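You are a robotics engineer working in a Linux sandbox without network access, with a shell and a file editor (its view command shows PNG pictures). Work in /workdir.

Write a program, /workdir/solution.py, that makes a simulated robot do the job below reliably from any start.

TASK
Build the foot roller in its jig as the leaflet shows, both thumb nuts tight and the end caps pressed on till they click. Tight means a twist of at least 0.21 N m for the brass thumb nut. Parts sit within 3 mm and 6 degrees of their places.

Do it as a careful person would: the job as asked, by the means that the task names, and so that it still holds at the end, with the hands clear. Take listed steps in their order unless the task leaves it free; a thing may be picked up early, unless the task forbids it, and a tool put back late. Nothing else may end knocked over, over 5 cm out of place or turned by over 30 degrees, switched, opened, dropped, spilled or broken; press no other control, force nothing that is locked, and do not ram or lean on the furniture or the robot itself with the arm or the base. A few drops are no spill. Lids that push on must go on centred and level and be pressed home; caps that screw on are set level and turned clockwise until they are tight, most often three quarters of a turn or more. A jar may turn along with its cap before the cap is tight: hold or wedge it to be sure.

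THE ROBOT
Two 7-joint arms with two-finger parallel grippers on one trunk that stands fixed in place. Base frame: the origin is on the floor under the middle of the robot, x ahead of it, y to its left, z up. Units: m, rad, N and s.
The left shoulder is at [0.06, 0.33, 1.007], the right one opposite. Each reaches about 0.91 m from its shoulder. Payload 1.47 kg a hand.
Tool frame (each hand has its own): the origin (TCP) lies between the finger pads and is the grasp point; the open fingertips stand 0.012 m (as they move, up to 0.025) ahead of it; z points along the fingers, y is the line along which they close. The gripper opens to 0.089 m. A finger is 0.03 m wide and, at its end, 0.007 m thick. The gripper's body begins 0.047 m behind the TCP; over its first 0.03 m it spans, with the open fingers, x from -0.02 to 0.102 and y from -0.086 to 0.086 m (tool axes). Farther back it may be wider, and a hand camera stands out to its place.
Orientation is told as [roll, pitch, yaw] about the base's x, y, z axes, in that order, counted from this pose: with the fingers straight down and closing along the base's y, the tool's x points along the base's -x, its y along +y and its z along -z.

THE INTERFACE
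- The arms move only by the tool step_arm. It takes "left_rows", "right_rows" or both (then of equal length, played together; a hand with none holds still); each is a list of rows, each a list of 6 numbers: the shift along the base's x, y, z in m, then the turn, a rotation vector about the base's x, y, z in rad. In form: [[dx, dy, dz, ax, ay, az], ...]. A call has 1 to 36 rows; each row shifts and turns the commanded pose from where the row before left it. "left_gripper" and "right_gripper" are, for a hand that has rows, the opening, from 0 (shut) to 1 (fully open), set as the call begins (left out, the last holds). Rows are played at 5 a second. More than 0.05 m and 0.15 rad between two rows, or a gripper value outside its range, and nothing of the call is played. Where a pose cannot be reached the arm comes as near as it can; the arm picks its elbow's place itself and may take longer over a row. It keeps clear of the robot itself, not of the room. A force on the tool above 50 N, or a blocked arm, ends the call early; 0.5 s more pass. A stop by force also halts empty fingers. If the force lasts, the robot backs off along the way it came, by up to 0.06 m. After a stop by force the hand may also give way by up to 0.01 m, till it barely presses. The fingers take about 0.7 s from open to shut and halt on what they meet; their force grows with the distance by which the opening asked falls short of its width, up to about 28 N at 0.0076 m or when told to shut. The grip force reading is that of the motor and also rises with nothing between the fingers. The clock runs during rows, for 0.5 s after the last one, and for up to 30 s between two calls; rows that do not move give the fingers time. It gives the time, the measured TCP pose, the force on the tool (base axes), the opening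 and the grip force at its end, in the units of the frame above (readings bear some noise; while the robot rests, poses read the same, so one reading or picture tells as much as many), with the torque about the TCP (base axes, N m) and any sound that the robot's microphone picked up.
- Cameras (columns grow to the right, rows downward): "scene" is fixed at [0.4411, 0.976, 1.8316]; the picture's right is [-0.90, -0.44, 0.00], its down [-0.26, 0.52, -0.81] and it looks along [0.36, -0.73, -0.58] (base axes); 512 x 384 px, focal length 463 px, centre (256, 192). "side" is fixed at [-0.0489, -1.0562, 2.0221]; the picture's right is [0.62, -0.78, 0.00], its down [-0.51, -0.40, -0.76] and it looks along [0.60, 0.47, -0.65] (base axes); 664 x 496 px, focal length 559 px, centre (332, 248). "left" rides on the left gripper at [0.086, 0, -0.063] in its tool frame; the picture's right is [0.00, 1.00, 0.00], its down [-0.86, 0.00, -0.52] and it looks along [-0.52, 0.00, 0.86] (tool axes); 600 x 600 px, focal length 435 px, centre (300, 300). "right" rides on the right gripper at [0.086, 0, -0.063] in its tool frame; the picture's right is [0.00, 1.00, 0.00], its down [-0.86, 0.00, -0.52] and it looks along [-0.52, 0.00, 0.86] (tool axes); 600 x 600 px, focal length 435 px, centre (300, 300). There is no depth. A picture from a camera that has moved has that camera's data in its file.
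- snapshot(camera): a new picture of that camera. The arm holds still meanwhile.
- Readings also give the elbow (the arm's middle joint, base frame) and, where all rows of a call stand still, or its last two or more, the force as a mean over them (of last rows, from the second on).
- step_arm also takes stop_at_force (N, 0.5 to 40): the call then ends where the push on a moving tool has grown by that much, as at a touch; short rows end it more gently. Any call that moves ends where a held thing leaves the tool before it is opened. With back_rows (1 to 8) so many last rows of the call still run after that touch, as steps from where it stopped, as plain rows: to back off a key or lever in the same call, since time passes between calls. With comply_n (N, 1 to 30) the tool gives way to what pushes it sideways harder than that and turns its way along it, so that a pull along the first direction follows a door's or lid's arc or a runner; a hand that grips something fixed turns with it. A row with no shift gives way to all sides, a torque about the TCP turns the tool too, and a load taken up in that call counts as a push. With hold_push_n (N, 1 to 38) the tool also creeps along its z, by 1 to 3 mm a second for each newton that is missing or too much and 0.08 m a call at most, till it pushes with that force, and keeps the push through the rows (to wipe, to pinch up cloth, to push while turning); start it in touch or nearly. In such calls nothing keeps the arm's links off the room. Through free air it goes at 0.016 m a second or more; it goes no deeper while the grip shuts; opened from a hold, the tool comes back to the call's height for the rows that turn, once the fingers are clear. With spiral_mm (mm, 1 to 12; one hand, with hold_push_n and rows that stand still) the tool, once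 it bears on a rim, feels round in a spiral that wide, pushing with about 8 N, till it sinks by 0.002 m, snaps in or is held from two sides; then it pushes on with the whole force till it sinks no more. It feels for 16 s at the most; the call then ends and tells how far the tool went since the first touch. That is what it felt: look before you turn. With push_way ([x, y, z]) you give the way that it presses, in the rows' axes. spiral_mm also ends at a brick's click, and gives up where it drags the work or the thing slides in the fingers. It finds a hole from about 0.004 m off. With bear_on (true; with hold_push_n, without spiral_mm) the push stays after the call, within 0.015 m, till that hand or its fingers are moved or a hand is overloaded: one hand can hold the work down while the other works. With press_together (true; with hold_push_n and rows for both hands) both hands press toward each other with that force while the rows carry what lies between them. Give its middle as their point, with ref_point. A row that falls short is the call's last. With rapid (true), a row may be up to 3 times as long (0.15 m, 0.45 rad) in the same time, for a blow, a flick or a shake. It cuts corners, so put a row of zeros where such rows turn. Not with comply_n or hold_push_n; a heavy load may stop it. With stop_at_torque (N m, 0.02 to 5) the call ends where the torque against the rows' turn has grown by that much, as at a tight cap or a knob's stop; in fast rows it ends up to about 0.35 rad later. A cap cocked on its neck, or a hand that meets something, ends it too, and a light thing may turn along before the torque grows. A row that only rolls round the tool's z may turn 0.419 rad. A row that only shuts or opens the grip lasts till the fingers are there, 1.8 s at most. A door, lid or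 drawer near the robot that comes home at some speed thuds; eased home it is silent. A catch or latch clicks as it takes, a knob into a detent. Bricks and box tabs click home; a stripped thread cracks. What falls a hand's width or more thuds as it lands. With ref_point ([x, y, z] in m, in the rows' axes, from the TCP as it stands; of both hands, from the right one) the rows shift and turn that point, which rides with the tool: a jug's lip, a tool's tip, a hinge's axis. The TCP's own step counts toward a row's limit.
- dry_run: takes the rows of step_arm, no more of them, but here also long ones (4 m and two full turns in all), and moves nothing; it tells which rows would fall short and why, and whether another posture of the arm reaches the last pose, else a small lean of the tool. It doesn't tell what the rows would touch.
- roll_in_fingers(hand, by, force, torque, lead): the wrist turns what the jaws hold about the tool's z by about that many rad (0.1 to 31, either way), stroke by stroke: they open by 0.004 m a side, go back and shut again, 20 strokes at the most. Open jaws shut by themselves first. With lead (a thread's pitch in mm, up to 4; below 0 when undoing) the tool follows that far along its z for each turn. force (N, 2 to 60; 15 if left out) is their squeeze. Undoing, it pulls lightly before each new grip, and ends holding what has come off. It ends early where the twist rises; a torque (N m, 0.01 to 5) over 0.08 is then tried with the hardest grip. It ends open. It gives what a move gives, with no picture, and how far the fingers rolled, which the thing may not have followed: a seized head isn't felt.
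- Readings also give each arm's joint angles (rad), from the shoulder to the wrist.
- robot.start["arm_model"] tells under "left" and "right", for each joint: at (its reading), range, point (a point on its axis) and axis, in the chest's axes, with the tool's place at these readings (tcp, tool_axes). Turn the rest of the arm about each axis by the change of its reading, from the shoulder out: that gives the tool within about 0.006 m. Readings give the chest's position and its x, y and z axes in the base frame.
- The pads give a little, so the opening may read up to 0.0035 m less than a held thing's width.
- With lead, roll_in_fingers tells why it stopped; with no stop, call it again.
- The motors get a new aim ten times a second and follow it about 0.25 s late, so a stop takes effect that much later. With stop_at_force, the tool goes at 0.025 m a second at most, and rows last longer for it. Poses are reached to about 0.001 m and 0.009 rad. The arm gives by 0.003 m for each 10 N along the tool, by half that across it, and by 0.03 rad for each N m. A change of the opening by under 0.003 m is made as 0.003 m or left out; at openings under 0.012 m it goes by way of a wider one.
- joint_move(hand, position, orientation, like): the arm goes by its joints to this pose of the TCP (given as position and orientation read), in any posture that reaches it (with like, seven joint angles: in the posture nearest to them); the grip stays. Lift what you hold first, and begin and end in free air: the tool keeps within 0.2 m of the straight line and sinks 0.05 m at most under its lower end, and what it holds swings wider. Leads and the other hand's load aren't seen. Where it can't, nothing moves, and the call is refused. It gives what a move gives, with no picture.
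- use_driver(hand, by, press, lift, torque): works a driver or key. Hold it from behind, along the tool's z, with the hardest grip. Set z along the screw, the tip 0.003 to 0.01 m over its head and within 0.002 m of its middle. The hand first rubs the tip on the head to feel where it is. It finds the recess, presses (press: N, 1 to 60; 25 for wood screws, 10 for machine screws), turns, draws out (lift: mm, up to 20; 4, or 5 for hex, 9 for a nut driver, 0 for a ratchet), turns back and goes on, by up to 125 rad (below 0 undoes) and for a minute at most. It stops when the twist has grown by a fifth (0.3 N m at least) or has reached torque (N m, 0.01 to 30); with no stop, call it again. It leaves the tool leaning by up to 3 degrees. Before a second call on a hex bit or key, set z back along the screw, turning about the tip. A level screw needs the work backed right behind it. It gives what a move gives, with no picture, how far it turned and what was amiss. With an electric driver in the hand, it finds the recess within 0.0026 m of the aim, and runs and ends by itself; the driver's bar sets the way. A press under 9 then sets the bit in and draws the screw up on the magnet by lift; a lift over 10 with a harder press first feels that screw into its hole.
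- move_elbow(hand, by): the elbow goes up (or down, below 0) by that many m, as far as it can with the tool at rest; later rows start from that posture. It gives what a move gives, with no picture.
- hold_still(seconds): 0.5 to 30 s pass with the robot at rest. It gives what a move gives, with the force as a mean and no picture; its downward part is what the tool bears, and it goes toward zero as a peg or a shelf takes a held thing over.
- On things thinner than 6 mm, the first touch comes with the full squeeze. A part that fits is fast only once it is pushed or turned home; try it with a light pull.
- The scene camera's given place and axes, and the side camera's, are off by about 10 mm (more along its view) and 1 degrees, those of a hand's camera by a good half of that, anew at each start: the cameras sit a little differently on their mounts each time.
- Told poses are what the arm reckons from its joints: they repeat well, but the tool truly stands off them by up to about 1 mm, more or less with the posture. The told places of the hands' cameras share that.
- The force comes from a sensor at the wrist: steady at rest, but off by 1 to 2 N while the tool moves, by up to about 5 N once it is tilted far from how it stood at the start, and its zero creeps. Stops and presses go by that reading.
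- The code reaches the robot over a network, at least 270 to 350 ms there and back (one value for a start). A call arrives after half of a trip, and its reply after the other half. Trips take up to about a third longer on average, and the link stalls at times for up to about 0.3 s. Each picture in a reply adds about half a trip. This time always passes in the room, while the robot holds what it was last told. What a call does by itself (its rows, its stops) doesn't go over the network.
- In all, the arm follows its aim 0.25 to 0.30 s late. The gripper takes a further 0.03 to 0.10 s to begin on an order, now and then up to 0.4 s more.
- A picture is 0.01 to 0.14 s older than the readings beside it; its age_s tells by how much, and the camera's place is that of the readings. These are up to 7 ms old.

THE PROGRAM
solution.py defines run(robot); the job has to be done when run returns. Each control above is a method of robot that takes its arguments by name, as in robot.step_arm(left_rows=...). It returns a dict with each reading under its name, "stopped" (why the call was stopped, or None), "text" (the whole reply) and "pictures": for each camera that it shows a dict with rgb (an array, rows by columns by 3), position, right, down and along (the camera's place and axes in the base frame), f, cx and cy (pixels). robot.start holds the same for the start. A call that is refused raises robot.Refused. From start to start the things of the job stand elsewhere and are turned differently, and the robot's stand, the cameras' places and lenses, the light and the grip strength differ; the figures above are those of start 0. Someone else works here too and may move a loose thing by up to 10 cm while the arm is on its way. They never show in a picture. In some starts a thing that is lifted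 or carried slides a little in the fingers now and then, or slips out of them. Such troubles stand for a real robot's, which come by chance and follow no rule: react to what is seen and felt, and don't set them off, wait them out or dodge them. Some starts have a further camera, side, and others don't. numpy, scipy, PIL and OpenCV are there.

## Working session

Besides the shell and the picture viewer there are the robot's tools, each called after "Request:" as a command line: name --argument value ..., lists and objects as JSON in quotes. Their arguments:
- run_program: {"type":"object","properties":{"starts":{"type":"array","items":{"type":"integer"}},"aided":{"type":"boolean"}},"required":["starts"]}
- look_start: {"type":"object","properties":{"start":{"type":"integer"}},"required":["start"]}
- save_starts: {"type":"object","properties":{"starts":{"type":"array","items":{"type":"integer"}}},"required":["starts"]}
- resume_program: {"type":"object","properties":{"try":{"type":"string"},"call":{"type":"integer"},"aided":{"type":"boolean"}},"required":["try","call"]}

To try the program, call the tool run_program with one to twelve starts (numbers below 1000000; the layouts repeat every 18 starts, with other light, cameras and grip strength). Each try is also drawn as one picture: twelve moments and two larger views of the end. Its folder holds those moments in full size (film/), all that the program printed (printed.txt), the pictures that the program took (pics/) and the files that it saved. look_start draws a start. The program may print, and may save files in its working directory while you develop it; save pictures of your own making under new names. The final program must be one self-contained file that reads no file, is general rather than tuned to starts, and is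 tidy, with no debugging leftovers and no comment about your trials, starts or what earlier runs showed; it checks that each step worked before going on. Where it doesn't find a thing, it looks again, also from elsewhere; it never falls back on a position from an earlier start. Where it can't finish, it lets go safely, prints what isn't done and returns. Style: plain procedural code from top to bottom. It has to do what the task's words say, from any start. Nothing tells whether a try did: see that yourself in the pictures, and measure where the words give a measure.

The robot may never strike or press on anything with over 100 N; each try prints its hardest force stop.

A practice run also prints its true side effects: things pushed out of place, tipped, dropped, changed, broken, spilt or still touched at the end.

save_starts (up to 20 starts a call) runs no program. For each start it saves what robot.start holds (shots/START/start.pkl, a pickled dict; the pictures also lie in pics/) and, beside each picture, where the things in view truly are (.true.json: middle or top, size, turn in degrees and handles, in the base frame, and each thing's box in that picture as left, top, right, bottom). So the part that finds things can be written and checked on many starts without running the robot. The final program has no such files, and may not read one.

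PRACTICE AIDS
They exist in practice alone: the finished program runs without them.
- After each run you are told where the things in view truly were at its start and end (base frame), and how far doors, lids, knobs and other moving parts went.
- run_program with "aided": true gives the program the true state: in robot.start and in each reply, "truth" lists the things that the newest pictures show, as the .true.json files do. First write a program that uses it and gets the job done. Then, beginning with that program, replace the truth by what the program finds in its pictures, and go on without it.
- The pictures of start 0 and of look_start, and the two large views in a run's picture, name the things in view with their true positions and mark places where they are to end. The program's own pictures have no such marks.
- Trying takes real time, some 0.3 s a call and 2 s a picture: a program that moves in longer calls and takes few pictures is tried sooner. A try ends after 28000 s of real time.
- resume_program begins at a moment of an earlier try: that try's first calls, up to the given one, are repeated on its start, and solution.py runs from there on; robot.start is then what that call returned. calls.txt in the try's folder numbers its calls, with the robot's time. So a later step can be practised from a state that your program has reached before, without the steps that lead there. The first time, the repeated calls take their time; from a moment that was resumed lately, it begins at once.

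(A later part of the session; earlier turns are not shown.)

Request:
run_program --starts '[140,141,142,143,144,145,146,147,148,149,150,151]'

```text
start 140: the program ran to its end; ended at 1608 s after 800 calls; force stops 0; side effects: none; picture: runs/023_start140/film.png
truly, at the start (base frame, m): ribbed roller middle [0.459, 0.303, 0.764], turned -171.0 degrees; studded roller middle [0.604, 0.238, 0.768], turned 159.0 degrees; studded roller middle [0.505, -0.438, 0.768], turned -117.0 degrees; ribbed roller middle [0.51, 0.098, 0.768], turned -90.0 degrees; studded roller middle [0.528, -0.299, 0.768], turned -90.0 degrees; jade roller middle [0.532, 0.281, 0.768], turned -36.0 degrees; jade roller middle [0.614, 0.167, 0.768], turned 47.0 degrees; studded roller middle [0.515, -0.584, 0.759], turned -173.0 degrees; ribbed roller middle [0.62, 0.322, 0.768], turned -75.0 degrees; studded roller middle [0.528, -0.37, 0.768], turned -90.0 degrees; studded roller middle [0.51, 0.169, 0.768], turned -90.0 degrees; ribbed roller middle [0.586, 0.098, 0.768], turned -90.0 degrees; side bar middle [0.614, -0.464, 0.757], turned -106.0 degrees; brass thumb nut middle [0.458, -0.299, 0.758], turned 90.0 degrees; black end cap middle [0.437, -0.421, 0.757], turned 111.0 degrees; brass thumb nut middle [0.458, -0.37, 0.758], turned 90.0 degrees
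truly, at the end (base frame, m): ribbed roller middle [0.581, -0.032, 0.863], turned 176.0 degrees; studded roller middle [0.58, -0.078, 0.863], turned 117.0 degrees; studded roller middle [0.58, -0.17, 0.825], turned -50.0 degrees; ribbed roller middle [0.58, -0.17, 0.787], turned -112.0 degrees; studded roller middle [0.581, -0.078, 0.787], turned -87.0 degrees; jade roller middle [0.58, -0.123, 0.825], turned -90.0 degrees; jade roller middle [0.581, -0.078, 0.825], turned 12.0 degrees; studded roller middle [0.58, -0.124, 0.863], turned -86.0 degrees; ribbed roller middle [0.58, -0.169, 0.863], turned -118.0 degrees; studded roller middle [0.58, -0.124, 0.787], turned -53.0 degrees; studded roller middle [0.581, -0.031, 0.825], turned -99.0 degrees; ribbed roller middle [0.581, -0.032, 0.787], turned -83.0 degrees; side bar middle [0.58, -0.1, 0.893], turned -90.0 degrees; brass thumb nut middle [0.58, -0.032, 0.91], turned 102.0 degrees; black end cap middle [0.58, -0.078, 0.909], turned 160.0 degrees; brass thumb nut middle [0.58, -0.17, 0.91], turned 92.0 degrees
The foot roller is built.

start 141: the program ran to its end; ended at 1528 s after 775 calls; force stops 0; side effects: none; picture: runs/023_start141/film.png
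truly, at the start (base frame, m): ribbed roller middle [0.652, 0.361, 0.768], turned -90.0 degrees; studded roller middle [0.746, 0.29, 0.768], turned -12.0 degrees; studded roller middle [0.678, -0.391, 0.768], turned -90.0 degrees; ribbed roller middle [0.652, 0.148, 0.768], turned -90.0 degrees; studded roller middle [0.678, -0.249, 0.768], turned -90.0 degrees; jade roller middle [0.662, 0.294, 0.768], turned -19.0 degrees; jade roller middle [0.715, 0.209, 0.768], turned 167.0 degrees; studded roller middle [0.678, -0.462, 0.768], turned -90.0 degrees; ribbed roller middle [0.728, 0.361, 0.768], turned -90.0 degrees; studded roller middle [0.678, -0.32, 0.768], turned -90.0 degrees; studded roller middle [0.652, 0.219, 0.768], turned -90.0 degrees; ribbed roller middle [0.728, 0.148, 0.768], turned -90.0 degrees; side bar middle [0.774, -0.331, 0.757], turned 104.0 degrees; brass thumb nut middle [0.608, -0.249, 0.758], turned 90.0 degrees; black end cap middle [0.608, -0.391, 0.757], turned 90.0 degrees; brass thumb nut middle [0.608, -0.32, 0.758], turned 90.0 degrees
truly, at the end (base frame, m): ribbed roller middle [0.73, -0.119, 0.863], turned -160.0 degrees; studded roller middle [0.73, -0.028, 0.863], turned -60.0 degrees; studded roller middle [0.73, -0.119, 0.825], turned -98.0 degrees; ribbed roller middle [0.731, -0.12, 0.787], turned -96.0 degrees; studded roller middle [0.731, -0.028, 0.787], turned -64.0 degrees; jade roller middle [0.73, -0.074, 0.825], turned -30.0 degrees; jade roller middle [0.73, -0.027, 0.825], turned 117.0 degrees; studded roller middle [0.73, -0.073, 0.863], turned -11.0 degrees; ribbed roller middle [0.73, 0.019, 0.863], turned -136.0 degrees; studded roller middle [0.731, -0.074, 0.787], turned -66.0 degrees; studded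 roller middle [0.73, 0.018, 0.825], turned -135.0 degrees; ribbed roller middle [0.731, 0.019, 0.787], turned -94.0 degrees; side bar middle [0.73, -0.05, 0.893], turned -90.0 degrees; brass thumb nut middle [0.731, 0.019, 0.91], turned 96.0 degrees; brass thumb nut middle [0.731, -0.119, 0.91], turned 119.0 degrees
The foot roller is built.

start 142: the program ran to its end; ended at 2237 s after 1441 calls; force stops 0; side effects: none; picture: runs/023_start142/film.png
truly, at the start (base frame, m): ribbed roller middle [0.552, 0.261, 0.768], turned -90.0 degrees; studded roller middle [0.706, 0.173, 0.759], turned 85.0 degrees; studded roller middle [0.578, -0.491, 0.768], turned -90.0 degrees; ribbed roller middle [0.552, 0.048, 0.768], turned -90.0 degrees; studded roller middle [0.578, -0.349, 0.768], turned -90.0 degrees; jade roller middle [0.552, 0.19, 0.768], turned -90.0 degrees; jade roller middle [0.628, 0.119, 0.768], turned -90.0 degrees; studded roller middle [0.578, -0.562, 0.768], turned -90.0 degrees; ribbed roller middle [0.628, 0.261, 0.768], turned -90.0 degrees; studded roller middle [0.578, -0.42, 0.768], turned -90.0 degrees; studded roller middle [0.552, 0.119, 0.768], turned -90.0 degrees; ribbed roller middle [0.628, 0.048, 0.768], turned -90.0 degrees; side bar middle [0.66, -0.455, 0.757], turned -90.0 degrees; brass thumb nut middle [0.508, -0.349, 0.758], turned 90.0 degrees; black end cap middle [0.5, -0.521, 0.757], turned -157.0 degrees; brass thumb nut middle [0.508, -0.42, 0.758], turned 90.0 degrees
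truly, at the end (base frame, m): ribbed roller middle [0.63, -0.219, 0.863], turned -132.0 degrees; studded roller middle [0.63, -0.128, 0.863], turned -17.0 degrees; studded roller middle [0.63, -0.219, 0.825], turned -6.0 degrees; ribbed roller middle [0.63, -0.22, 0.787], turned -67.0 degrees; studded roller middle [0.63, -0.128, 0.787], turned -27.0 degrees; jade roller middle [0.631, -0.173, 0.825], turned -108.0 degrees; jade roller middle [0.63, -0.128, 0.825], turned -141.0 degrees; studded roller middle [0.631, -0.173, 0.863], turned -10.0 degrees; ribbed roller middle [0.631, -0.081, 0.863], turned -150.0 degrees; studded roller middle [0.63, -0.174, 0.787], turned 34.0 degrees; studded roller middle [0.631, -0.081, 0.825], turned -109.0 degrees; ribbed roller middle [0.631, -0.082, 0.787], turned -128.0 degrees; side bar middle [0.631, -0.15, 0.893], turned -91.0 degrees; brass thumb nut middle [0.631, -0.081, 0.91], turned 135.0 degrees; black end cap middle [0.63, -0.127, 0.909], turned -94.0 degrees; brass thumb nut middle [0.63, -0.219, 0.91], turned 92.0 degrees
The foot roller is built.

start 143: the program ran to its end; ended at 1732 s after 860 calls; force stops 0; side effects: none; picture: runs/023_start143/film.png
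truly, at the start (base frame, m): ribbed roller middle [0.58, 0.348, 0.768], turned 107.0 degrees; studded roller middle [0.685, 0.293, 0.768], turned -36.0 degrees; studded roller middle [0.628, -0.391, 0.768], turned -90.0 degrees; ribbed roller middle [0.599, 0.143, 0.768], turned -89.0 degrees; studded roller middle [0.628, -0.249, 0.768], turned -90.0 degrees; jade roller middle [0.596, 0.285, 0.768], turned -89.0 degrees; jade roller middle [0.709, 0.202, 0.768], turned 92.0 degrees; studded roller middle [0.614, -0.535, 0.759], turned -2.0 degrees; ribbed roller middle [0.683, 0.361, 0.768], turned 2.0 degrees; studded roller middle [0.628, -0.32, 0.768], turned -90.0 degrees; studded roller middle [0.598, 0.214, 0.768], turned -89.0 degrees; ribbed roller middle [0.675, 0.145, 0.768], turned -89.0 degrees; side bar middle [0.71, -0.355, 0.757], turned -90.0 degrees; brass thumb nut middle [0.558, -0.249, 0.758], turned 90.0 degrees; black end cap middle [0.558, -0.391, 0.757], turned 90.0 degrees; brass thumb nut middle [0.558, -0.32, 0.758], turned 90.0 degrees
truly, at the end (base frame, m): ribbed roller middle [0.679, -0.118, 0.863], turned 152.0 degrees; studded roller middle [0.68, -0.027, 0.863], turned -96.0 degrees; studded roller middle [0.679, -0.119, 0.825], turned -64.0 degrees; ribbed roller middle [0.679, -0.119, 0.787], turned -96.0 degrees; studded roller middle [0.679, -0.027, 0.787], turned -50.0 degrees; jade roller middle [0.68, -0.072, 0.825], turned -98.0 degrees; jade roller middle [0.679, -0.027, 0.825], turned 47.0 degrees; ribbed roller middle [0.679, 0.019, 0.863], turned -101.0 degrees; studded roller middle [0.679, -0.073, 0.787], turned -59.0 degrees; studded roller middle [0.679, 0.019, 0.825], turned -93.0 degrees; ribbed roller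 middle [0.679, 0.019, 0.787], turned -83.0 degrees; side bar middle [0.68, -0.049, 0.893], turned -89.0 degrees; brass thumb nut middle [0.68, 0.019, 0.91], turned 101.0 degrees; black end cap middle [0.639, -0.054, 0.76], turned -90.0 degrees; brass thumb nut middle [0.679, -0.119, 0.91], turned 91.0 degrees; black end cap middle [0.679, -0.027, 0.909], turned 134.0 degrees
Stopped because no loose end cap is found. Not done: right end cap.

start 144: the program ran to its end; ended at 1750 s after 877 calls; force stops 0; side effects: none; picture: runs/023_start144/film.png
truly, at the start (base frame, m): ribbed roller middle [0.648, 0.2, 0.768], turned -81.0 degrees; studded roller middle [0.734, 0.142, 0.768], turned -81.0 degrees; studded roller middle [0.678, -0.541, 0.768], turned -90.0 degrees; ribbed roller middle [0.682, -0.01, 0.768], turned -81.0 degrees; studded roller middle [0.678, -0.399, 0.768], turned -90.0 degrees; jade roller middle [0.628, 0.129, 0.768], turned -135.0 degrees; jade roller middle [0.764, 0.068, 0.768], turned -168.0 degrees; studded roller middle [0.678, -0.612, 0.768], turned -90.0 degrees; ribbed roller middle [0.705, 0.201, 0.768], turned 94.0 degrees; studded roller middle [0.678, -0.47, 0.768], turned -90.0 degrees; studded roller middle [0.671, 0.06, 0.768], turned -81.0 degrees; ribbed roller middle [0.757, 0.002, 0.768], turned -81.0 degrees; side bar middle [0.76, -0.505, 0.757], turned -90.0 degrees; brass thumb nut middle [0.608, -0.399, 0.758], turned 90.0 degrees; black end cap middle [0.587, -0.522, 0.757], turned 134.0 degrees; brass thumb nut middle [0.608, -0.47, 0.758], turned 90.0 degrees
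truly, at the end (base frame, m): ribbed roller middle [0.729, -0.269, 0.863], turned -81.0 degrees; studded roller middle [0.729, -0.178, 0.863], turned -63.0 degrees; studded roller middle [0.729, -0.269, 0.825], turned -82.0 degrees; ribbed roller middle [0.729, -0.132, 0.787], turned -97.0 degrees; studded roller middle [0.729, -0.178, 0.787], turned 38.0 degrees; jade roller middle [0.73, -0.224, 0.825], turned -125.0 degrees; jade roller middle [0.729, -0.178, 0.825], turned -147.0 degrees; studded roller middle [0.73, -0.224, 0.863], turned -18.0 degrees; ribbed roller middle [0.729, -0.132, 0.863], turned 48.0 degrees; studded roller middle [0.73, -0.224, 0.787], turned 24.0 degrees; studded roller middle [0.729, -0.132, 0.825], turned -60.0 degrees; ribbed roller middle [0.729, -0.27, 0.787], turned -67.0 degrees; side bar middle [0.729, -0.201, 0.893], turned -90.0 degrees; brass thumb nut middle [0.729, -0.132, 0.91], turned -176.0 degrees; black end cap middle [0.938, -0.181, 0.749], turned 74.0 degrees; brass thumb nut middle [0.729, -0.27, 0.91], turned 96.0 degrees
Stopped because the end cap does not sit in its place. Not done: left end cap, right end cap.

start 145: the program ran to its end; ended at 1659 s after 820 calls; force stops 0; side effects: none; picture: runs/023_start145/film.png
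truly, at the start (base frame, m): ribbed roller middle [0.652, 0.211, 0.768], turned -90.0 degrees; studded roller middle [0.728, 0.14, 0.768], turned -90.0 degrees; studded roller middle [0.678, -0.541, 0.768], turned -90.0 degrees; ribbed roller middle [0.652, -0.002, 0.768], turned -90.0 degrees; studded roller middle [0.678, -0.399, 0.768], turned -90.0 degrees; jade roller middle [0.652, 0.14, 0.768], turned -90.0 degrees; jade roller middle [0.796, 0.09, 0.759], turned 103.0 degrees; studded roller middle [0.657, -0.611, 0.768], turned -168.0 degrees; ribbed roller middle [0.751, 0.197, 0.768], turned -177.0 degrees; studded roller middle [0.678, -0.47, 0.768], turned -90.0 degrees; studded roller middle [0.652, 0.069, 0.768], turned -90.0 degrees; ribbed roller middle [0.728, -0.002, 0.768], turned -90.0 degrees; side bar middle [0.76, -0.505, 0.757], turned -90.0 degrees; brass thumb nut middle [0.608, -0.399, 0.758], turned 90.0 degrees; black end cap middle [0.611, -0.523, 0.757], turned -103.0 degrees; brass thumb nut middle [0.608, -0.47, 0.758], turned 90.0 degrees
truly, at the end (base frame, m): ribbed roller middle [0.731, -0.269, 0.863], turned -81.0 degrees; studded roller middle [0.731, -0.177, 0.863], turned -60.0 degrees; studded roller middle [0.731, -0.269, 0.825], turned -26.0 degrees; ribbed roller middle [0.731, -0.269, 0.787], turned 169.0 degrees; studded roller middle [0.731, -0.177, 0.787], turned 32.0 degrees; jade roller middle [0.73, -0.223, 0.825], turned -81.0 degrees; jade roller middle [0.731, -0.177, 0.825], turned 62.0 degrees; studded roller middle [0.73, -0.223, 0.863], turned -82.0 degrees; ribbed roller middle [0.73, -0.131, 0.863], turned 78.0 degrees; studded roller middle [0.731, -0.223, 0.787], turned 33.0 degrees; studded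 roller middle [0.731, -0.131, 0.825], turned -51.0 degrees; ribbed roller middle [0.731, -0.132, 0.787], turned -74.0 degrees; side bar middle [0.73, -0.199, 0.893], turned -90.0 degrees; brass thumb nut middle [0.731, -0.131, 0.91], turned 136.0 degrees; brass thumb nut middle [0.731, -0.269, 0.91], turned 99.0 degrees; black end cap middle [0.731, -0.223, 0.909], turned 130.0 degrees
The foot roller is built.

start 146: the program ran to its end; ended at 1601 s after 771 calls; force stops 0; side effects: none; picture: runs/023_start146/film.png
truly, at the start (base frame, m): ribbed roller middle [0.505, 0.305, 0.768], turned -91.0 degrees; studded roller middle [0.565, 0.243, 0.768], turned -125.0 degrees; studded roller middle [0.528, -0.441, 0.768], turned -90.0 degrees; ribbed roller middle [0.5, 0.092, 0.768], turned -91.0 degrees; studded roller middle [0.528, -0.299, 0.768], turned -90.0 degrees; jade roller middle [0.503, 0.234, 0.768], turned -91.0 degrees; jade roller middle [0.595, 0.15, 0.768], turned 58.0 degrees; studded roller middle [0.523, -0.502, 0.768], turned -156.0 degrees; ribbed roller middle [0.581, 0.304, 0.768], turned -91.0 degrees; studded roller middle [0.528, -0.37, 0.768], turned -90.0 degrees; studded roller middle [0.502, 0.163, 0.768], turned -91.0 degrees; ribbed roller middle [0.576, 0.091, 0.768], turned -91.0 degrees; side bar middle [0.61, -0.405, 0.757], turned -90.0 degrees; brass thumb nut middle [0.458, -0.299, 0.758], turned 90.0 degrees; black end cap middle [0.458, -0.441, 0.757], turned 90.0 degrees; brass thumb nut middle [0.458, -0.37, 0.758], turned 90.0 degrees
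truly, at the end (base frame, m): ribbed roller middle [0.58, -0.169, 0.863], turned -43.0 degrees; studded roller middle [0.58, -0.077, 0.863], turned 180.0 degrees; studded roller middle [0.58, -0.169, 0.825], turned 26.0 degrees; ribbed roller middle [0.58, -0.169, 0.787], turned -118.0 degrees; studded roller middle [0.58, -0.078, 0.787], turned -80.0 degrees; jade roller middle [0.579, -0.123, 0.825], turned -59.0 degrees; jade roller middle [0.58, -0.076, 0.825], turned 7.0 degrees; studded roller middle [0.579, -0.123, 0.863], turned -76.0 degrees; ribbed roller middle [0.58, -0.031, 0.863], turned 165.0 degrees; studded roller middle [0.579, -0.122, 0.787], turned -40.0 degrees; studded roller middle [0.58, -0.031, 0.825], turned -104.0 degrees; ribbed roller middle [0.58, -0.032, 0.787], turned -115.0 degrees; side bar middle [0.58, -0.099, 0.893], turned -91.0 degrees; brass thumb nut middle [0.58, -0.031, 0.91], turned 90.0 degrees; black end cap middle [0.58, -0.077, 0.909], turned 133.0 degrees; brass thumb nut middle [0.58, -0.169, 0.91], turned 96.0 degrees
The foot roller is built.

start 147: the program ran to its end; ended at 1936 s after 990 calls; force stops 0; side effects: none; picture: runs/023_start147/film.png
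truly, at the start (base frame, m): ribbed roller middle [0.592, 0.27, 0.768], turned -88.0 degrees; studded roller middle [0.673, 0.119, 0.768], turned 32.0 degrees; studded roller middle [0.628, -0.491, 0.768], turned -90.0 degrees; ribbed roller middle [0.6, 0.057, 0.768], turned -88.0 degrees; studded roller middle [0.628, -0.349, 0.768], turned -90.0 degrees; jade roller middle [0.531, 0.194, 0.759], turned -108.0 degrees; jade roller middle [0.745, 0.132, 0.759], turned 151.0 degrees; studded roller middle [0.628, -0.562, 0.768], turned -90.0 degrees; ribbed roller middle [0.665, 0.203, 0.768], turned 42.0 degrees; studded roller middle [0.628, -0.42, 0.768], turned -90.0 degrees; studded roller middle [0.597, 0.128, 0.768], turned -88.0 degrees; ribbed roller middle [0.691, 0.048, 0.768], turned 136.0 degrees; side bar middle [0.702, -0.564, 0.757], turned -82.0 degrees; brass thumb nut middle [0.558, -0.349, 0.758], turned 90.0 degrees; black end cap middle [0.558, -0.491, 0.757], turned 90.0 degrees; brass thumb nut middle [0.558, -0.42, 0.758], turned 90.0 degrees
truly, at the end (base frame, m): ribbed roller middle [0.681, -0.219, 0.863], turned -136.0 degrees; studded roller middle [0.681, -0.082, 0.825], turned 44.0 degrees; studded roller middle [0.681, -0.219, 0.825], turned -12.0 degrees; ribbed roller middle [0.681, -0.219, 0.787], turned -76.0 degrees; studded roller middle [0.681, -0.127, 0.787], turned -73.0 degrees; jade roller middle [0.681, -0.174, 0.825], turned 154.0 degrees; jade roller middle [0.682, -0.127, 0.825], turned 102.0 degrees; studded roller middle [0.682, -0.174, 0.863], turned -9.0 degrees; ribbed roller middle [0.681, -0.081, 0.863], turned -6.0 degrees; studded roller middle [0.681, -0.174, 0.787], turned -8.0 degrees; studded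 roller middle [0.682, -0.127, 0.863], turned -72.0 degrees; ribbed roller middle [0.681, -0.082, 0.787], turned 155.0 degrees; side bar middle [0.681, -0.15, 0.893], turned -90.0 degrees; brass thumb nut middle [0.681, -0.082, 0.91], turned 75.0 degrees; black end cap middle [0.681, -0.174, 0.909], turned 47.0 degrees; brass thumb nut middle [0.681, -0.22, 0.91], turned 101.0 degrees
The foot roller is built.

start 148: the program ran to its end; ended at 1519 s after 735 calls; force stops 0; side effects: none; picture: runs/023_start148/film.png
truly, at the start (base frame, m): ribbed roller middle [0.496, 0.213, 0.768], turned -90.0 degrees; studded roller middle [0.598, 0.156, 0.768], turned -170.0 degrees; studded roller middle [0.528, -0.541, 0.768], turned -90.0 degrees; ribbed roller middle [0.496, 0.0, 0.768], turned -90.0 degrees; studded roller middle [0.528, -0.399, 0.768], turned -90.0 degrees; jade roller middle [0.516, 0.142, 0.768], turned -180.0 degrees; jade roller middle [0.572, 0.071, 0.768], turned -90.0 degrees; studded roller middle [0.528, -0.612, 0.768], turned -90.0 degrees; ribbed roller middle [0.572, 0.213, 0.768], turned -90.0 degrees; studded roller middle [0.528, -0.47, 0.768], turned -90.0 degrees; studded roller middle [0.496, 0.071, 0.768], turned -90.0 degrees; ribbed roller middle [0.572, 0.0, 0.768], turned -90.0 degrees; side bar middle [0.61, -0.505, 0.757], turned -90.0 degrees; brass thumb nut middle [0.458, -0.399, 0.758], turned 90.0 degrees; black end cap middle [0.458, -0.541, 0.757], turned 90.0 degrees; brass thumb nut middle [0.458, -0.47, 0.758], turned 90.0 degrees
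truly, at the end (base frame, m): ribbed roller middle [0.58, -0.269, 0.863], turned -119.0 degrees; studded roller middle [0.58, -0.177, 0.863], turned 158.0 degrees; studded roller middle [0.58, -0.269, 0.825], turned -82.0 degrees; ribbed roller middle [0.579, -0.269, 0.787], turned -176.0 degrees; studded roller middle [0.58, -0.177, 0.787], turned -59.0 degrees; jade roller middle [0.58, -0.223, 0.825], turned 152.0 degrees; jade roller middle [0.579, -0.177, 0.825], turned -134.0 degrees; studded roller middle [0.579, -0.223, 0.863], turned -11.0 degrees; ribbed roller middle [0.58, -0.131, 0.863], turned -117.0 degrees; studded roller middle [0.579, -0.223, 0.787], turned -15.0 degrees; studded roller middle [0.58, -0.131, 0.825], turned -110.0 degrees; ribbed roller middle [0.581, -0.131, 0.787], turned -139.0 degrees; side bar middle [0.58, -0.201, 0.893], turned -90.0 degrees; brass thumb nut middle [0.58, -0.131, 0.91], turned 96.0 degrees; black end cap middle [0.58, -0.177, 0.909], turned 134.0 degrees; brass thumb nut middle [0.58, -0.269, 0.91], turned 100.0 degrees
The foot roller is built.

start 149: the program ran to its end; ended at 1518 s after 753 calls; force stops 0; side effects: none; picture: runs/023_start149/film.png
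truly, at the start (base frame, m): ribbed roller middle [0.662, 0.411, 0.768], turned -93.0 degrees; studded roller middle [0.786, 0.285, 0.763], turned 98.0 degrees; studded roller middle [0.678, -0.351, 0.768], turned -21.0 degrees; ribbed roller middle [0.649, 0.198, 0.768], turned -93.0 degrees; studded roller middle [0.678, -0.199, 0.768], turned -90.0 degrees; jade roller middle [0.658, 0.34, 0.768], turned -93.0 degrees; jade roller middle [0.729, 0.264, 0.768], turned -93.0 degrees; studded roller middle [0.66, -0.444, 0.768], turned 174.0 degrees; ribbed roller middle [0.749, 0.35, 0.768], turned 132.0 degrees; studded roller middle [0.678, -0.27, 0.768], turned -90.0 degrees; studded roller middle [0.653, 0.269, 0.768], turned -93.0 degrees; ribbed roller middle [0.725, 0.193, 0.768], turned -93.0 degrees; side bar middle [0.76, -0.305, 0.757], turned -90.0 degrees; brass thumb nut middle [0.608, -0.199, 0.758], turned 90.0 degrees; black end cap middle [0.608, -0.341, 0.757], turned 90.0 degrees; brass thumb nut middle [0.608, -0.27, 0.758], turned 90.0 degrees
truly, at the end (base frame, m): ribbed roller middle [0.73, -0.069, 0.863], turned -153.0 degrees; studded roller middle [0.731, 0.024, 0.863], turned 49.0 degrees; studded roller middle [0.73, -0.069, 0.825], turned 33.0 degrees; ribbed roller middle [0.731, -0.069, 0.787], turned -80.0 degrees; studded roller middle [0.73, 0.023, 0.787], turned -78.0 degrees; jade roller middle [0.731, -0.023, 0.825], turned -121.0 degrees; jade roller middle [0.73, 0.023, 0.825], turned -172.0 degrees; studded roller middle [0.73, -0.023, 0.863], turned -114.0 degrees; ribbed roller middle [0.73, 0.069, 0.863], turned 65.0 degrees; studded roller middle [0.731, -0.023, 0.787], turned -28.0 degrees; studded roller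 middle [0.73, 0.069, 0.825], turned -163.0 degrees; ribbed roller middle [0.73, 0.069, 0.787], turned -106.0 degrees; side bar middle [0.731, 0.001, 0.893], turned -90.0 degrees; brass thumb nut middle [0.73, 0.069, 0.91], turned 109.0 degrees; black end cap middle [0.73, 0.023, 0.909], turned 120.0 degrees; brass thumb nut middle [0.731, -0.069, 0.91], turned 96.0 degrees
The foot roller is built.

start 150: the program ran to its end; ended at 1460 s after 727 calls; force stops 0; side effects: none; picture: runs/023_start150/film.png
truly, at the start (base frame, m): ribbed roller middle [0.588, 0.353, 0.768], turned -102.0 degrees; studded roller middle [0.674, 0.339, 0.768], turned -89.0 degrees; studded roller middle [0.628, -0.341, 0.768], turned -90.0 degrees; ribbed roller middle [0.599, 0.196, 0.768], turned -89.0 degrees; studded roller middle [0.628, -0.199, 0.768], turned -90.0 degrees; jade roller middle [0.676, 0.398, 0.768], turned 20.0 degrees; jade roller middle [0.675, 0.268, 0.768], turned -89.0 degrees; studded roller middle [0.681, -0.434, 0.768], turned -93.0 degrees; ribbed roller middle [0.731, 0.302, 0.759], turned 87.0 degrees; studded roller middle [0.628, -0.27, 0.768], turned -90.0 degrees; studded roller middle [0.599, 0.267, 0.768], turned -89.0 degrees; ribbed roller middle [0.702, 0.2, 0.768], turned -3.0 degrees; side bar middle [0.72, -0.279, 0.757], turned -78.0 degrees; brass thumb nut middle [0.558, -0.199, 0.758], turned 90.0 degrees; black end cap middle [0.558, -0.341, 0.757], turned 90.0 degrees; brass thumb nut middle [0.558, -0.27, 0.758], turned 90.0 degrees
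truly, at the end (base frame, m): ribbed roller middle [0.68, -0.069, 0.863], turned -153.0 degrees; studded roller middle [0.68, 0.022, 0.863], turned -156.0 degrees; studded roller middle [0.68, -0.069, 0.825], turned -26.0 degrees; ribbed roller middle [0.679, -0.069, 0.787], turned -134.0 degrees; studded roller middle [0.681, 0.022, 0.787], turned -62.0 degrees; jade roller middle [0.68, -0.023, 0.825], turned -99.0 degrees; jade roller middle [0.68, 0.023, 0.825], turned 160.0 degrees; studded roller middle [0.681, -0.023, 0.863], turned -23.0 degrees; ribbed roller middle [0.68, 0.068, 0.863], turned 27.0 degrees; studded roller middle [0.68, -0.024, 0.787], turned -56.0 degrees; studded roller middle [0.681, 0.069, 0.825], turned -77.0 degrees; ribbed roller middle [0.681, 0.068, 0.787], turned -53.0 degrees; side bar middle [0.681, 0.0, 0.893], turned -90.0 degrees; brass thumb nut middle [0.681, 0.069, 0.91], turned 92.0 degrees; brass thumb nut middle [0.68, -0.069, 0.91], turned 113.0 degrees
The foot roller is built.

start 151: the program ran to its end; ended at 1439 s after 684 calls; force stops 0; side effects: none; picture: runs/023_start151/film.png
truly, at the start (base frame, m): ribbed roller middle [0.553, 0.303, 0.768], turned -92.0 degrees; studded roller middle [0.627, 0.23, 0.768], turned -92.0 degrees; studded roller middle [0.578, -0.441, 0.768], turned -90.0 degrees; ribbed roller middle [0.546, 0.09, 0.768], turned -92.0 degrees; studded roller middle [0.578, -0.299, 0.768], turned -90.0 degrees; jade roller middle [0.551, 0.232, 0.768], turned -92.0 degrees; jade roller middle [0.728, 0.168, 0.759], turned -107.0 degrees; studded roller middle [0.562, -0.503, 0.768], turned 13.0 degrees; ribbed roller middle [0.629, 0.301, 0.768],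 turned -92.0 degrees; studded roller middle [0.578, -0.37, 0.768], turned -90.0 degrees; studded roller middle [0.548, 0.161, 0.768], turned -92.0 degrees; ribbed roller middle [0.622, 0.088, 0.768], turned -92.0 degrees; side bar middle [0.66, -0.405, 0.757], turned -90.0 degrees; brass thumb nut middle [0.508, -0.299, 0.758], turned 90.0 degrees; black end cap middle [0.508, -0.441, 0.757], turned 90.0 degrees; brass thumb nut middle [0.508, -0.37, 0.758], turned 90.0 degrees
truly, at the end (base frame, m): ribbed roller middle [0.629, -0.169, 0.863], turned -141.0 degrees; studded roller middle [0.63, -0.077, 0.863], turned -132.0 degrees; studded roller middle [0.629, -0.17, 0.825], turned -72.0 degrees; ribbed roller middle [0.63, -0.17, 0.787], turned -112.0 degrees; studded roller middle [0.63, -0.077, 0.787], turned -52.0 degrees; jade roller middle [0.63, -0.124, 0.825], turned -119.0 degrees; jade roller middle [0.631, -0.078, 0.825], turned -146.0 degrees; studded roller middle [0.63, -0.123, 0.863], turned 93.0 degrees; ribbed roller middle [0.63, -0.032, 0.863], turned 175.0 degrees; studded roller middle [0.629, -0.124, 0.787], turned -18.0 degrees; studded roller middle [0.63, -0.032, 0.825], turned -94.0 degrees; ribbed roller middle [0.631, -0.032, 0.787], turned -83.0 degrees; side bar middle [0.63, -0.101, 0.893], turned -90.0 degrees; brass thumb nut middle [0.63, -0.032, 0.91], turned 131.0 degrees; black end cap middle [0.63, -0.078, 0.909], turned 130.0 degrees; brass thumb nut middle [0.63, -0.17, 0.91], turned 96.0 degrees
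The foot roller is built.
```

```bash
cd /workdir; for s in 143 144; do echo == $s; tail -n 135 runs/023_start$s/calls.txt | awk '{printf "%s:%s%s(%.1f) ", $1, substr($4,1,2), ($5?"*":""), $2-p; p=$2} END{print ""}'; done; grep -v -E "s (step_arm|joint_move|snapshot|dry_run)$" runs/023_start144/calls.txt | tail -3
```

```text
== 143
726:sn(1494.1) 727:jo(2.8) 728:sn(0.3) 729:jo(2.1) 730:sn(0.4) 731:st(2.9) 732:jo(3.2) 733:jo(2.8) 734:sn(0.4) 735:jo(3.3) 736:sn(0.4) 737:jo(1.7) 738:sn(0.3) 739:st(2.1) 740:jo(3.6) 741:jo(1.3) 742:sn(0.3) 743:jo(2.1) 744:sn(0.3) 745:jo(3.4) 746:sn(0.4) 747:st(2.1) 748:jo(4.0) 749:jo(1.8) 750:sn(0.3) 751:jo(3.4) 752:sn(0.4) 753:jo(2.5) 754:sn(0.3) 755:st(2.2) 756:jo(4.7) 757:jo(2.1) 758:sn(0.4) 759:jo(1.8) 760:sn(0.4) 761:jo(1.9) 762:sn(0.3) 763:st(2.1) 764:jo(2.8) 765:jo(3.4) 766:sn(0.4) 767:jo(1.8) 768:sn(0.4) 769:jo(2.0) 770:sn(0.3) 771:jo(5.8) 772:jo(1.7) 773:st(2.3) 774:sn(0.4) 775:st(2.9) 776:jo(1.6) 777:st(2.3) 778:sn(0.4) 779:st(3.1) 780:st(2.3) 781:jo(2.0) 782:st(2.5) 783:sn(0.4) 784:st(1.5) 785:st(3.5) 786:st(1.5) 787:sn(0.3) 788:dr(0.7) 789:st(6.7) 790:sn(0.3) 791:st(2.4) 792:st(4.0) 793:st(1.2) 794:st(1.7) 795:st(1.3) 796:jo(1.6) 797:st(1.5) 798:st(2.9) 799:st(1.1) 800:st(1.1) 801:st(1.0) 802:st(1.1) 803:st(1.1) 804:st(1.1) 805:st(1.1) 806:st(1.1) 807:st(1.0) 808:st(1.1) 809:st(1.1) 810:st(1.1) 811:st(1.7) 812:st(1.6) 813:st(1.5) 814:jo(2.9) 815:sn(0.3) 816:jo(2.7) 817:sn(0.3) 818:jo(2.3) 819:sn(0.3) 820:st(2.0) 821:jo(3.9) 822:jo(2.2) 823:sn(0.4) 824:jo(2.6) 825:sn(0.4) 826:jo(2.4) 827:sn(0.4) 828:st(2.0) 829:jo(4.4) 830:jo(1.3) 831:sn(0.3) 832:jo(2.1) 833:sn(0.3) 834:jo(3.4) 835:sn(0.3) 836:st(2.0) 837:jo(4.1) 838:jo(2.5) 839:sn(0.3) 840:jo(3.4) 841:sn(0.3) 842:jo(2.0) 843:sn(0.3) 844:st(1.8) 845:jo(4.7) 846:jo(2.2) 847:sn(0.3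) 848:jo(2.6) 849:sn(0.4) 850:jo(1.9) 851:sn(0.4) 852:st(1.9) 853:jo(3.6) 854:jo(3.4) 855:sn(0.4) 856:jo(1.9) 857:sn(0.3) 858:jo(2.2) 859:sn(0.4) 860:jo(5.2) 
== 144
743:st(1512.0) 744:st(3.1) 745:st(1.3) 746:st(3.8) 747:st(1.3) 748:st(3.1) 749:st(2.1) 750:st(3.1) 751:st(1.3) 752:st(3.1) 753:st(1.3) 754:st(3.3) 755:st(1.2) 756:st(3.2) 757:st(1.3) 758:st(3.1) 759:st(1.2) 760:st(3.1) 761:st(1.3) 762:st(3.1) 763:st(1.3) 764:st(3.1) 765:st(1.3) 766:st(3.3) 767:st(1.1) 768:st(1.1) 769:st(1.1) 770:st(1.1) 771:st(1.1) 772:st(1.1) 773:st(1.3) 774:st(1.1) 775:st(1.0) 776:st(1.2) 777:st(1.1) 778:st(1.0) 779:st(1.2) 780:st(1.1) 781:st(1.1) 782:st(1.1) 783:st(1.2) 784:st(1.1) 785:st(1.1) 786:st(1.1) 787:st(1.1) 788:st(1.1) 789:st(1.1) 790:st(1.1) 791:st(1.1) 792:st(1.1) 793:st(1.2) 794:st(1.3) 795:st(1.1) 796:st(1.1) 797:st(1.1) 798:st(1.0) 799:st(1.1) 800:st(1.2) 801:st(1.9) 802:jo(2.3) 803:st(2.3) 804:sn(0.4) 805:st(2.7) 806:jo(1.6) 807:st(2.4) 808:sn(0.3) 809:st(2.4) 810:st(2.4) 811:jo(2.1) 812:st(2.6) 813:sn(0.3) 814:st(1.5) 815:st(3.5) 816:st(1.5) 817:sn(0.3) 818:dr(0.6) 819:st(6.2) 820:sn(0.3) 821:st(2.3) 822:st(4.6) 823:st(1.2) 824:st(1.7) 825:st(1.3) 826:jo(2.1) 827:st(1.5) 828:st(3.9) 829:st(1.9) 830:st(1.7) 831:jo(2.3) 832:sn(0.3) 833:jo(1.9) 834:sn(0.3) 835:jo(2.6) 836:sn(0.4) 837:st(2.3) 838:jo(3.2) 839:jo(2.8) 840:sn(0.4) 841:jo(3.4) 842:sn(0.3) 843:jo(2.5) 844:sn(0.4) 845:st(1.9) 846:jo(4.4) 847:jo(2.1) 848:sn(0.3) 849:jo(2.9) 850:sn(0.4) 851:jo(3.3) 852:sn(0.4) 853:st(1.9) 854:jo(4.1) 855:jo(1.8) 856:sn(0.3) 857:jo(3.4) 858:sn(0.3) 859:jo(2.6) 860:sn(0.4) 861:st(1.8) 862:jo(4.8) 863:jo(2.2) 864:sn(0.3) 865:jo(2.6) 866:sn(0.4) 867:jo(1.9) 868:sn(0.4) 869:st(1.9) 870:jo(3.6) 871:jo(2.7) 872:sn(0.3) 873:jo(2.7) 874:sn(0.3) 875:jo(2.0) 876:sn(0.4) 877:jo(5.3) 
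```

```bash
cd /workdir && sed -n '670,726p' runs/023_start143/calls.txt | awk '{printf "%s:%s(%.1f) ", $1, substr($4,1,2), $2-p; p=$2} END{print ""}'; ls runs/023_start143/pics | grep png | awk -F_ '$1>670 && $1<727' | tr '\n' ' '; ls runs/023_start144/film; cd tmp; python - <<'E'
import cv2,numpy as np,glob
f=[p for p in sorted(glob.glob('/workdir/runs/023_start143/pics/*.png')) if 670<int(p.split('/')[-1].split('_')[0])<726][-2:]
f+=['/workdir/runs/023_start143/pics/790_right.png']+[glob.glob(f'/workdir/runs/023_start144/pics/{n}_*.png')[0] for n in (817,820,836)]
print(f)
I=[cv2.resize(cv2.imread(p),(450,450),interpolation=cv2.INTER_AREA) for p in f]
cv2.imwrite('a.png',np.vstack([np.hstack(I[:3]),np.hstack(I[3:])]))
E
```

```text
670:st(1401.1) 671:st(3.1) 672:st(1.3) 673:st(3.1) 674:st(1.4) 675:st(3.2) 676:st(1.2) 677:st(3.3) 678:st(1.3) 679:st(1.4) 680:st(1.3) 681:st(1.3) 682:st(1.0) 683:st(1.1) 684:st(1.1) 685:st(1.1) 686:st(1.1) 687:st(1.1) 688:st(1.3) 689:st(1.1) 690:st(1.1) 691:st(1.1) 692:st(1.1) 693:st(1.0) 694:st(1.1) 695:st(1.1) 696:st(1.1) 697:st(1.3) 698:st(1.1) 699:st(1.1) 700:st(1.0) 701:st(1.1) 702:st(1.1) 703:st(1.1) 704:st(2.1) 705:jo(3.1) 706:st(2.3) 707:sn(0.3) 708:st(2.8) 709:jo(3.4) 710:st(2.2) 711:sn(0.4) 712:st(3.1) 713:st(2.3) 714:jo(2.2) 715:st(3.3) 716:sn(0.3) 717:st(1.5) 718:st(3.5) 719:st(1.5) 720:sn(0.3) 721:dr(0.7) 722:st(4.8) 723:st(1.7) 724:st(2.1) 725:jo(2.6) 726:sn(0.3) 
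00_0s.png
01_51s.png
02_99s.png
03_171s.png
04_269s.png
05_420s.png
06_580s.png
07_760s.png
08_938s.png
09_1156s.png
10_1424s.png
11_1750s.pngTraceback (most recent call last):
  File "<stdin>", line 3, in <module>
IndexError: list index out of range
```

View /workdir/tmp/a.png

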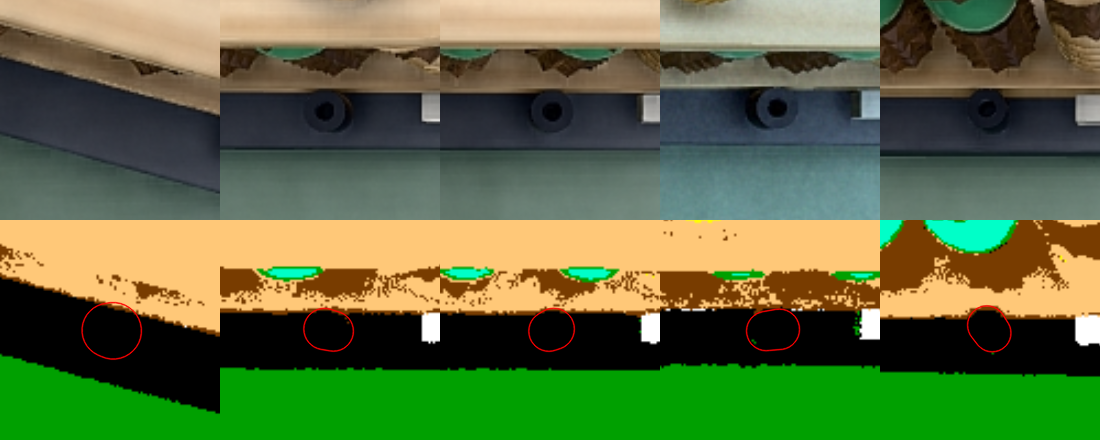

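```bash
cd /workdir && for s in 143 144; do ls runs/023_start$s/pics | grep png | sort -n | tail -48 | tr '\n' ' ' | sed 's/ight.png//g; s/eft.png//g'; echo; ls runs/023_start$s/pics | grep -c png;  grep -c snapshot runs/023_start$s/calls.txt; done
```

```text
618_r 622_r 625_r 769_r 773_r 778_r 782_r 789_r 791_r 793_r 797_l 799_l 801_l 805_r 807_r 809_r 813_l 815_l 817_l 821_r 823_r 825_r 829_l 831_l 834_l 838_r 842_r 847_r 851_r 854_r 879_r 882_r 884_r 888_l 890_l 892_l 896_r 898_r 900_r 904_l 906_l 908_l 912_r 914_r 916_r 920_l 922_l 924_l 
166
162
475_r 480_r 484_r 490_r 492_r 494_r 497_r 502_r 507_r 521_r 525_r 530_r 537_r 680_r 684_r 689_r 693_r 700_r 702_r 704_r 707_r 711_r 716_r 720_r 723_r 869_r 873_r 878_r 882_r 885_r 898_r 900_r 902_r 906_l 908_l 910_l 914_r 916_r 918_r 922_l 924_l 926_l 930_r 932_r 934_r 938_l 940_l 942_l 
155
151
```

```bash
cd /workdir/tmp; cat > show.py <<'E'
import cv2,numpy as np,glob,sys
size,n=int(sys.argv[1]),int(sys.argv[2]); I=[]
for a in sys.argv[3:]:
    if 'start' in a: run=a; continue
    im=cv2.resize(cv2.imread(glob.glob(f'/workdir/runs/{run}/pics/{int(a):03d}_*.png')[0]),(size,size),interpolation=cv2.INTER_AREA); cv2.putText(im,a,(3,14),0,.5,(0,0,255),1); I.append(im)
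I+=[I[0]*0]*(-len(I)%n)
cv2.imwrite('/workdir/tmp/a.png',np.vstack([np.hstack(I[k:k+n]) for k in range(0,len(I),n)]))
E
python show.py 450 3 023_start143 782 851 854 023_start144 878 882 885
```

```text
(no output)
```

View /workdir/tmp/a.png

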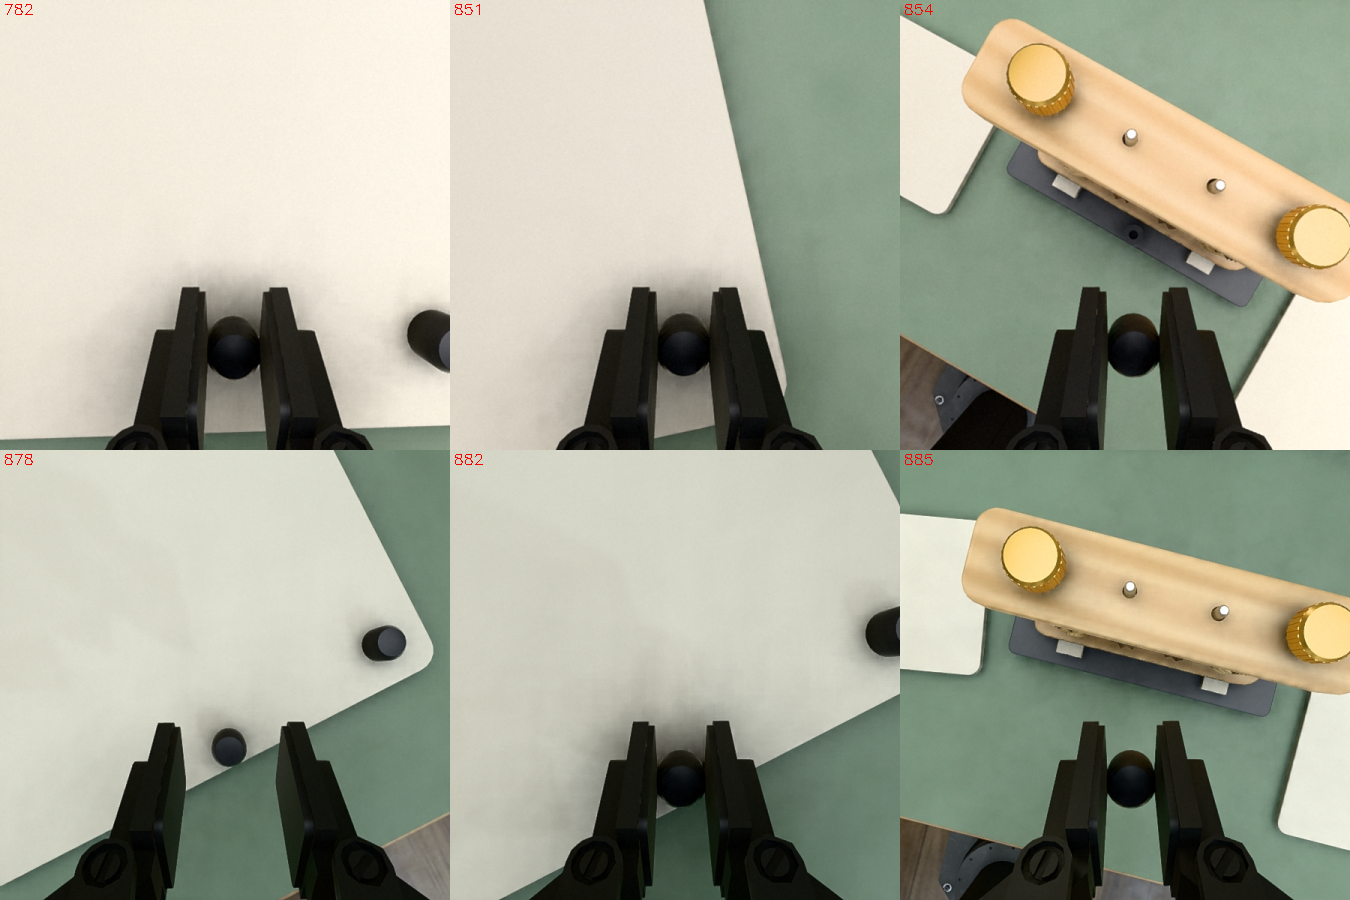

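```bash
cd /workdir && cat > solution.py <<'E'
import numpy as np
def run(robot):
    def caps(r): print("   ", [(t["name"][:5], t["centre"], t["tilt"]) for t in r.get("truth") or [] if "cap" in t["name"] or "nut" in t["name"]])
    def short(r): print([l for l in r["text"].split("\n") if not l.startswith(("left", "chest")) and "joint" not in l and "elbow" not in l])
    short(robot.start)
    caps(robot.snapshot(camera="right")); caps(robot.snapshot(camera="scene"))
    short(robot.step_arm(right_rows=[[0] * 6], right_gripper=0.026 / 0.089))
    caps(robot.snapshot(camera="right"))
    short(robot.step_arm(right_rows=[[0, 0, 0.02, 0, 0, 0]] * 3 + [[0] * 6]))
    caps(robot.snapshot(camera="right"))
E
sed -n '415,500p' runs/023_start144/calls.txt | awk '{printf "%s:%s(%.1f) ", $1, substr($4,1,2), $2-p; p=$2} END{print ""}'; sed -n '500,690p' runs/023_start144/calls.txt | awk '{printf "%s%.1f ", ($4=="step_arm"?"":$1 substr($4,1,2)), $2-p; p=$2} END{print ""}'
```

```text
415:sn(833.6) 416:jo(2.4) 417:st(2.4) 418:sn(0.4) 419:st(2.7) 420:jo(3.5) 421:st(2.3) 422:sn(0.3) 423:st(2.6) 424:st(2.3) 425:jo(2.3) 426:st(2.5) 427:sn(0.3) 428:st(1.5) 429:st(3.5) 430:st(1.3) 431:sn(0.4) 432:dr(0.6) 433:st(2.5) 434:st(1.7) 435:st(2.7) 436:jo(2.2) 437:sn(0.3) 438:jo(2.7) 439:sn(0.3) 440:jo(2.6) 441:sn(0.4) 442:jo(4.8) 443:st(2.4) 444:sn(0.4) 445:st(2.7) 446:jo(2.3) 447:st(3.1) 448:sn(0.4) 449:st(6.9) 450:st(2.2) 451:jo(2.8) 452:st(2.5) 453:sn(0.3) 454:st(1.5) 455:st(3.5) 456:st(1.3) 457:dr(0.5) 458:st(2.9) 459:jo(4.5) 460:st(2.9) 461:st(3.4) 462:st(1.3) 463:st(3.2) 464:jo(2.0) 465:st(2.3) 466:sn(0.4) 467:st(2.7) 468:jo(2.3) 469:st(2.4) 470:sn(0.4) 471:st(3.3) 472:st(2.3) 473:jo(3.2) 474:st(2.5) 475:sn(0.4) 476:st(1.5) 477:st(3.5) 478:st(1.5) 479:st(3.0) 480:jo(4.0) 481:st(1.3) 482:sn(0.3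) 483:st(2.4) 484:st(4.1) 485:st(1.3) 486:st(1.7) 487:jo(2.7) 488:st(1.4) 489:st(3.2) 490:st(3.2) 491:st(1.5) 492:st(3.1) 493:st(1.3) 494:st(3.0) 495:st(1.4) 496:st(3.1) 497:st(1.3) 498:st(3.1) 499:st(1.3) 500:st(3.1) 
1017.6 1.3 3.1 1.3 3.1 1.3 3.1 1.3 3.1 1.3 3.1 1.3 3.1 1.3 3.1 1.3 3.1 1.3 3.1 1.3 3.1 1.3 3.1 1.3 3.1 1.3 3.2 1.5 3.1 1.3 3.1 1.3 3.1 1.3 3.1 1.2 3.1 1.3 3.1 1.3 3.1 1.3 3.1 1.3 3.1 1.5 3.1 1.3 3.1 1.3 3.2 1.3 3.1 1.3 3.2 1.3 3.1 1.3 3.1 1.3 3.1 1.2 3.3 1.7 3.1 1.3 3.1 1.2 3.1 1.3 3.1 1.3 3.2 1.2 3.1 1.4 3.0 1.4 3.9 1.3 3.1 2.1 3.1 1.3 3.1 1.3 3.1 1.1 1.0 1.1 1.1 1.2 1.0 1.3 1.1 1.1 1.2 1.1 1.1 1.1 1.1 1.1 1.1 1.1 1.1 1.0 1.1 1.2 1.1 1.0 1.3 1.1 1.1 1.1 1.1 1.1 1.1 2.0 618jo2.3 2.3 620sn0.4 2.8 622jo2.9 2.3 624sn0.4 2.6 2.3 627jo2.1 2.5 629sn0.3 1.5 3.5 1.3 633sn0.4 634dr0.6 2.0 1.7 2.6 638jo1.9 639sn0.4 640jo2.1 641sn0.3 642jo2.7 643sn0.3 644jo4.1 2.3 646sn0.3 2.8 648jo2.2 3.1 650sn0.4 2.8 2.3 653jo2.3 2.5 655sn0.4 1.5 3.5 1.5 659sn0.3 660dr0.7 4.5 662sn0.3 2.4 3.8 1.3 1.7 667jo2.3 1.5 3.1 3.3 1.3 3.1 1.3 3.9 1.3 3.1 1.6 3.2 1.3 3.2 1.2 3.1 1.4 3.1 1.5 3.2 1.3 3.1 1.3 3.2 
```

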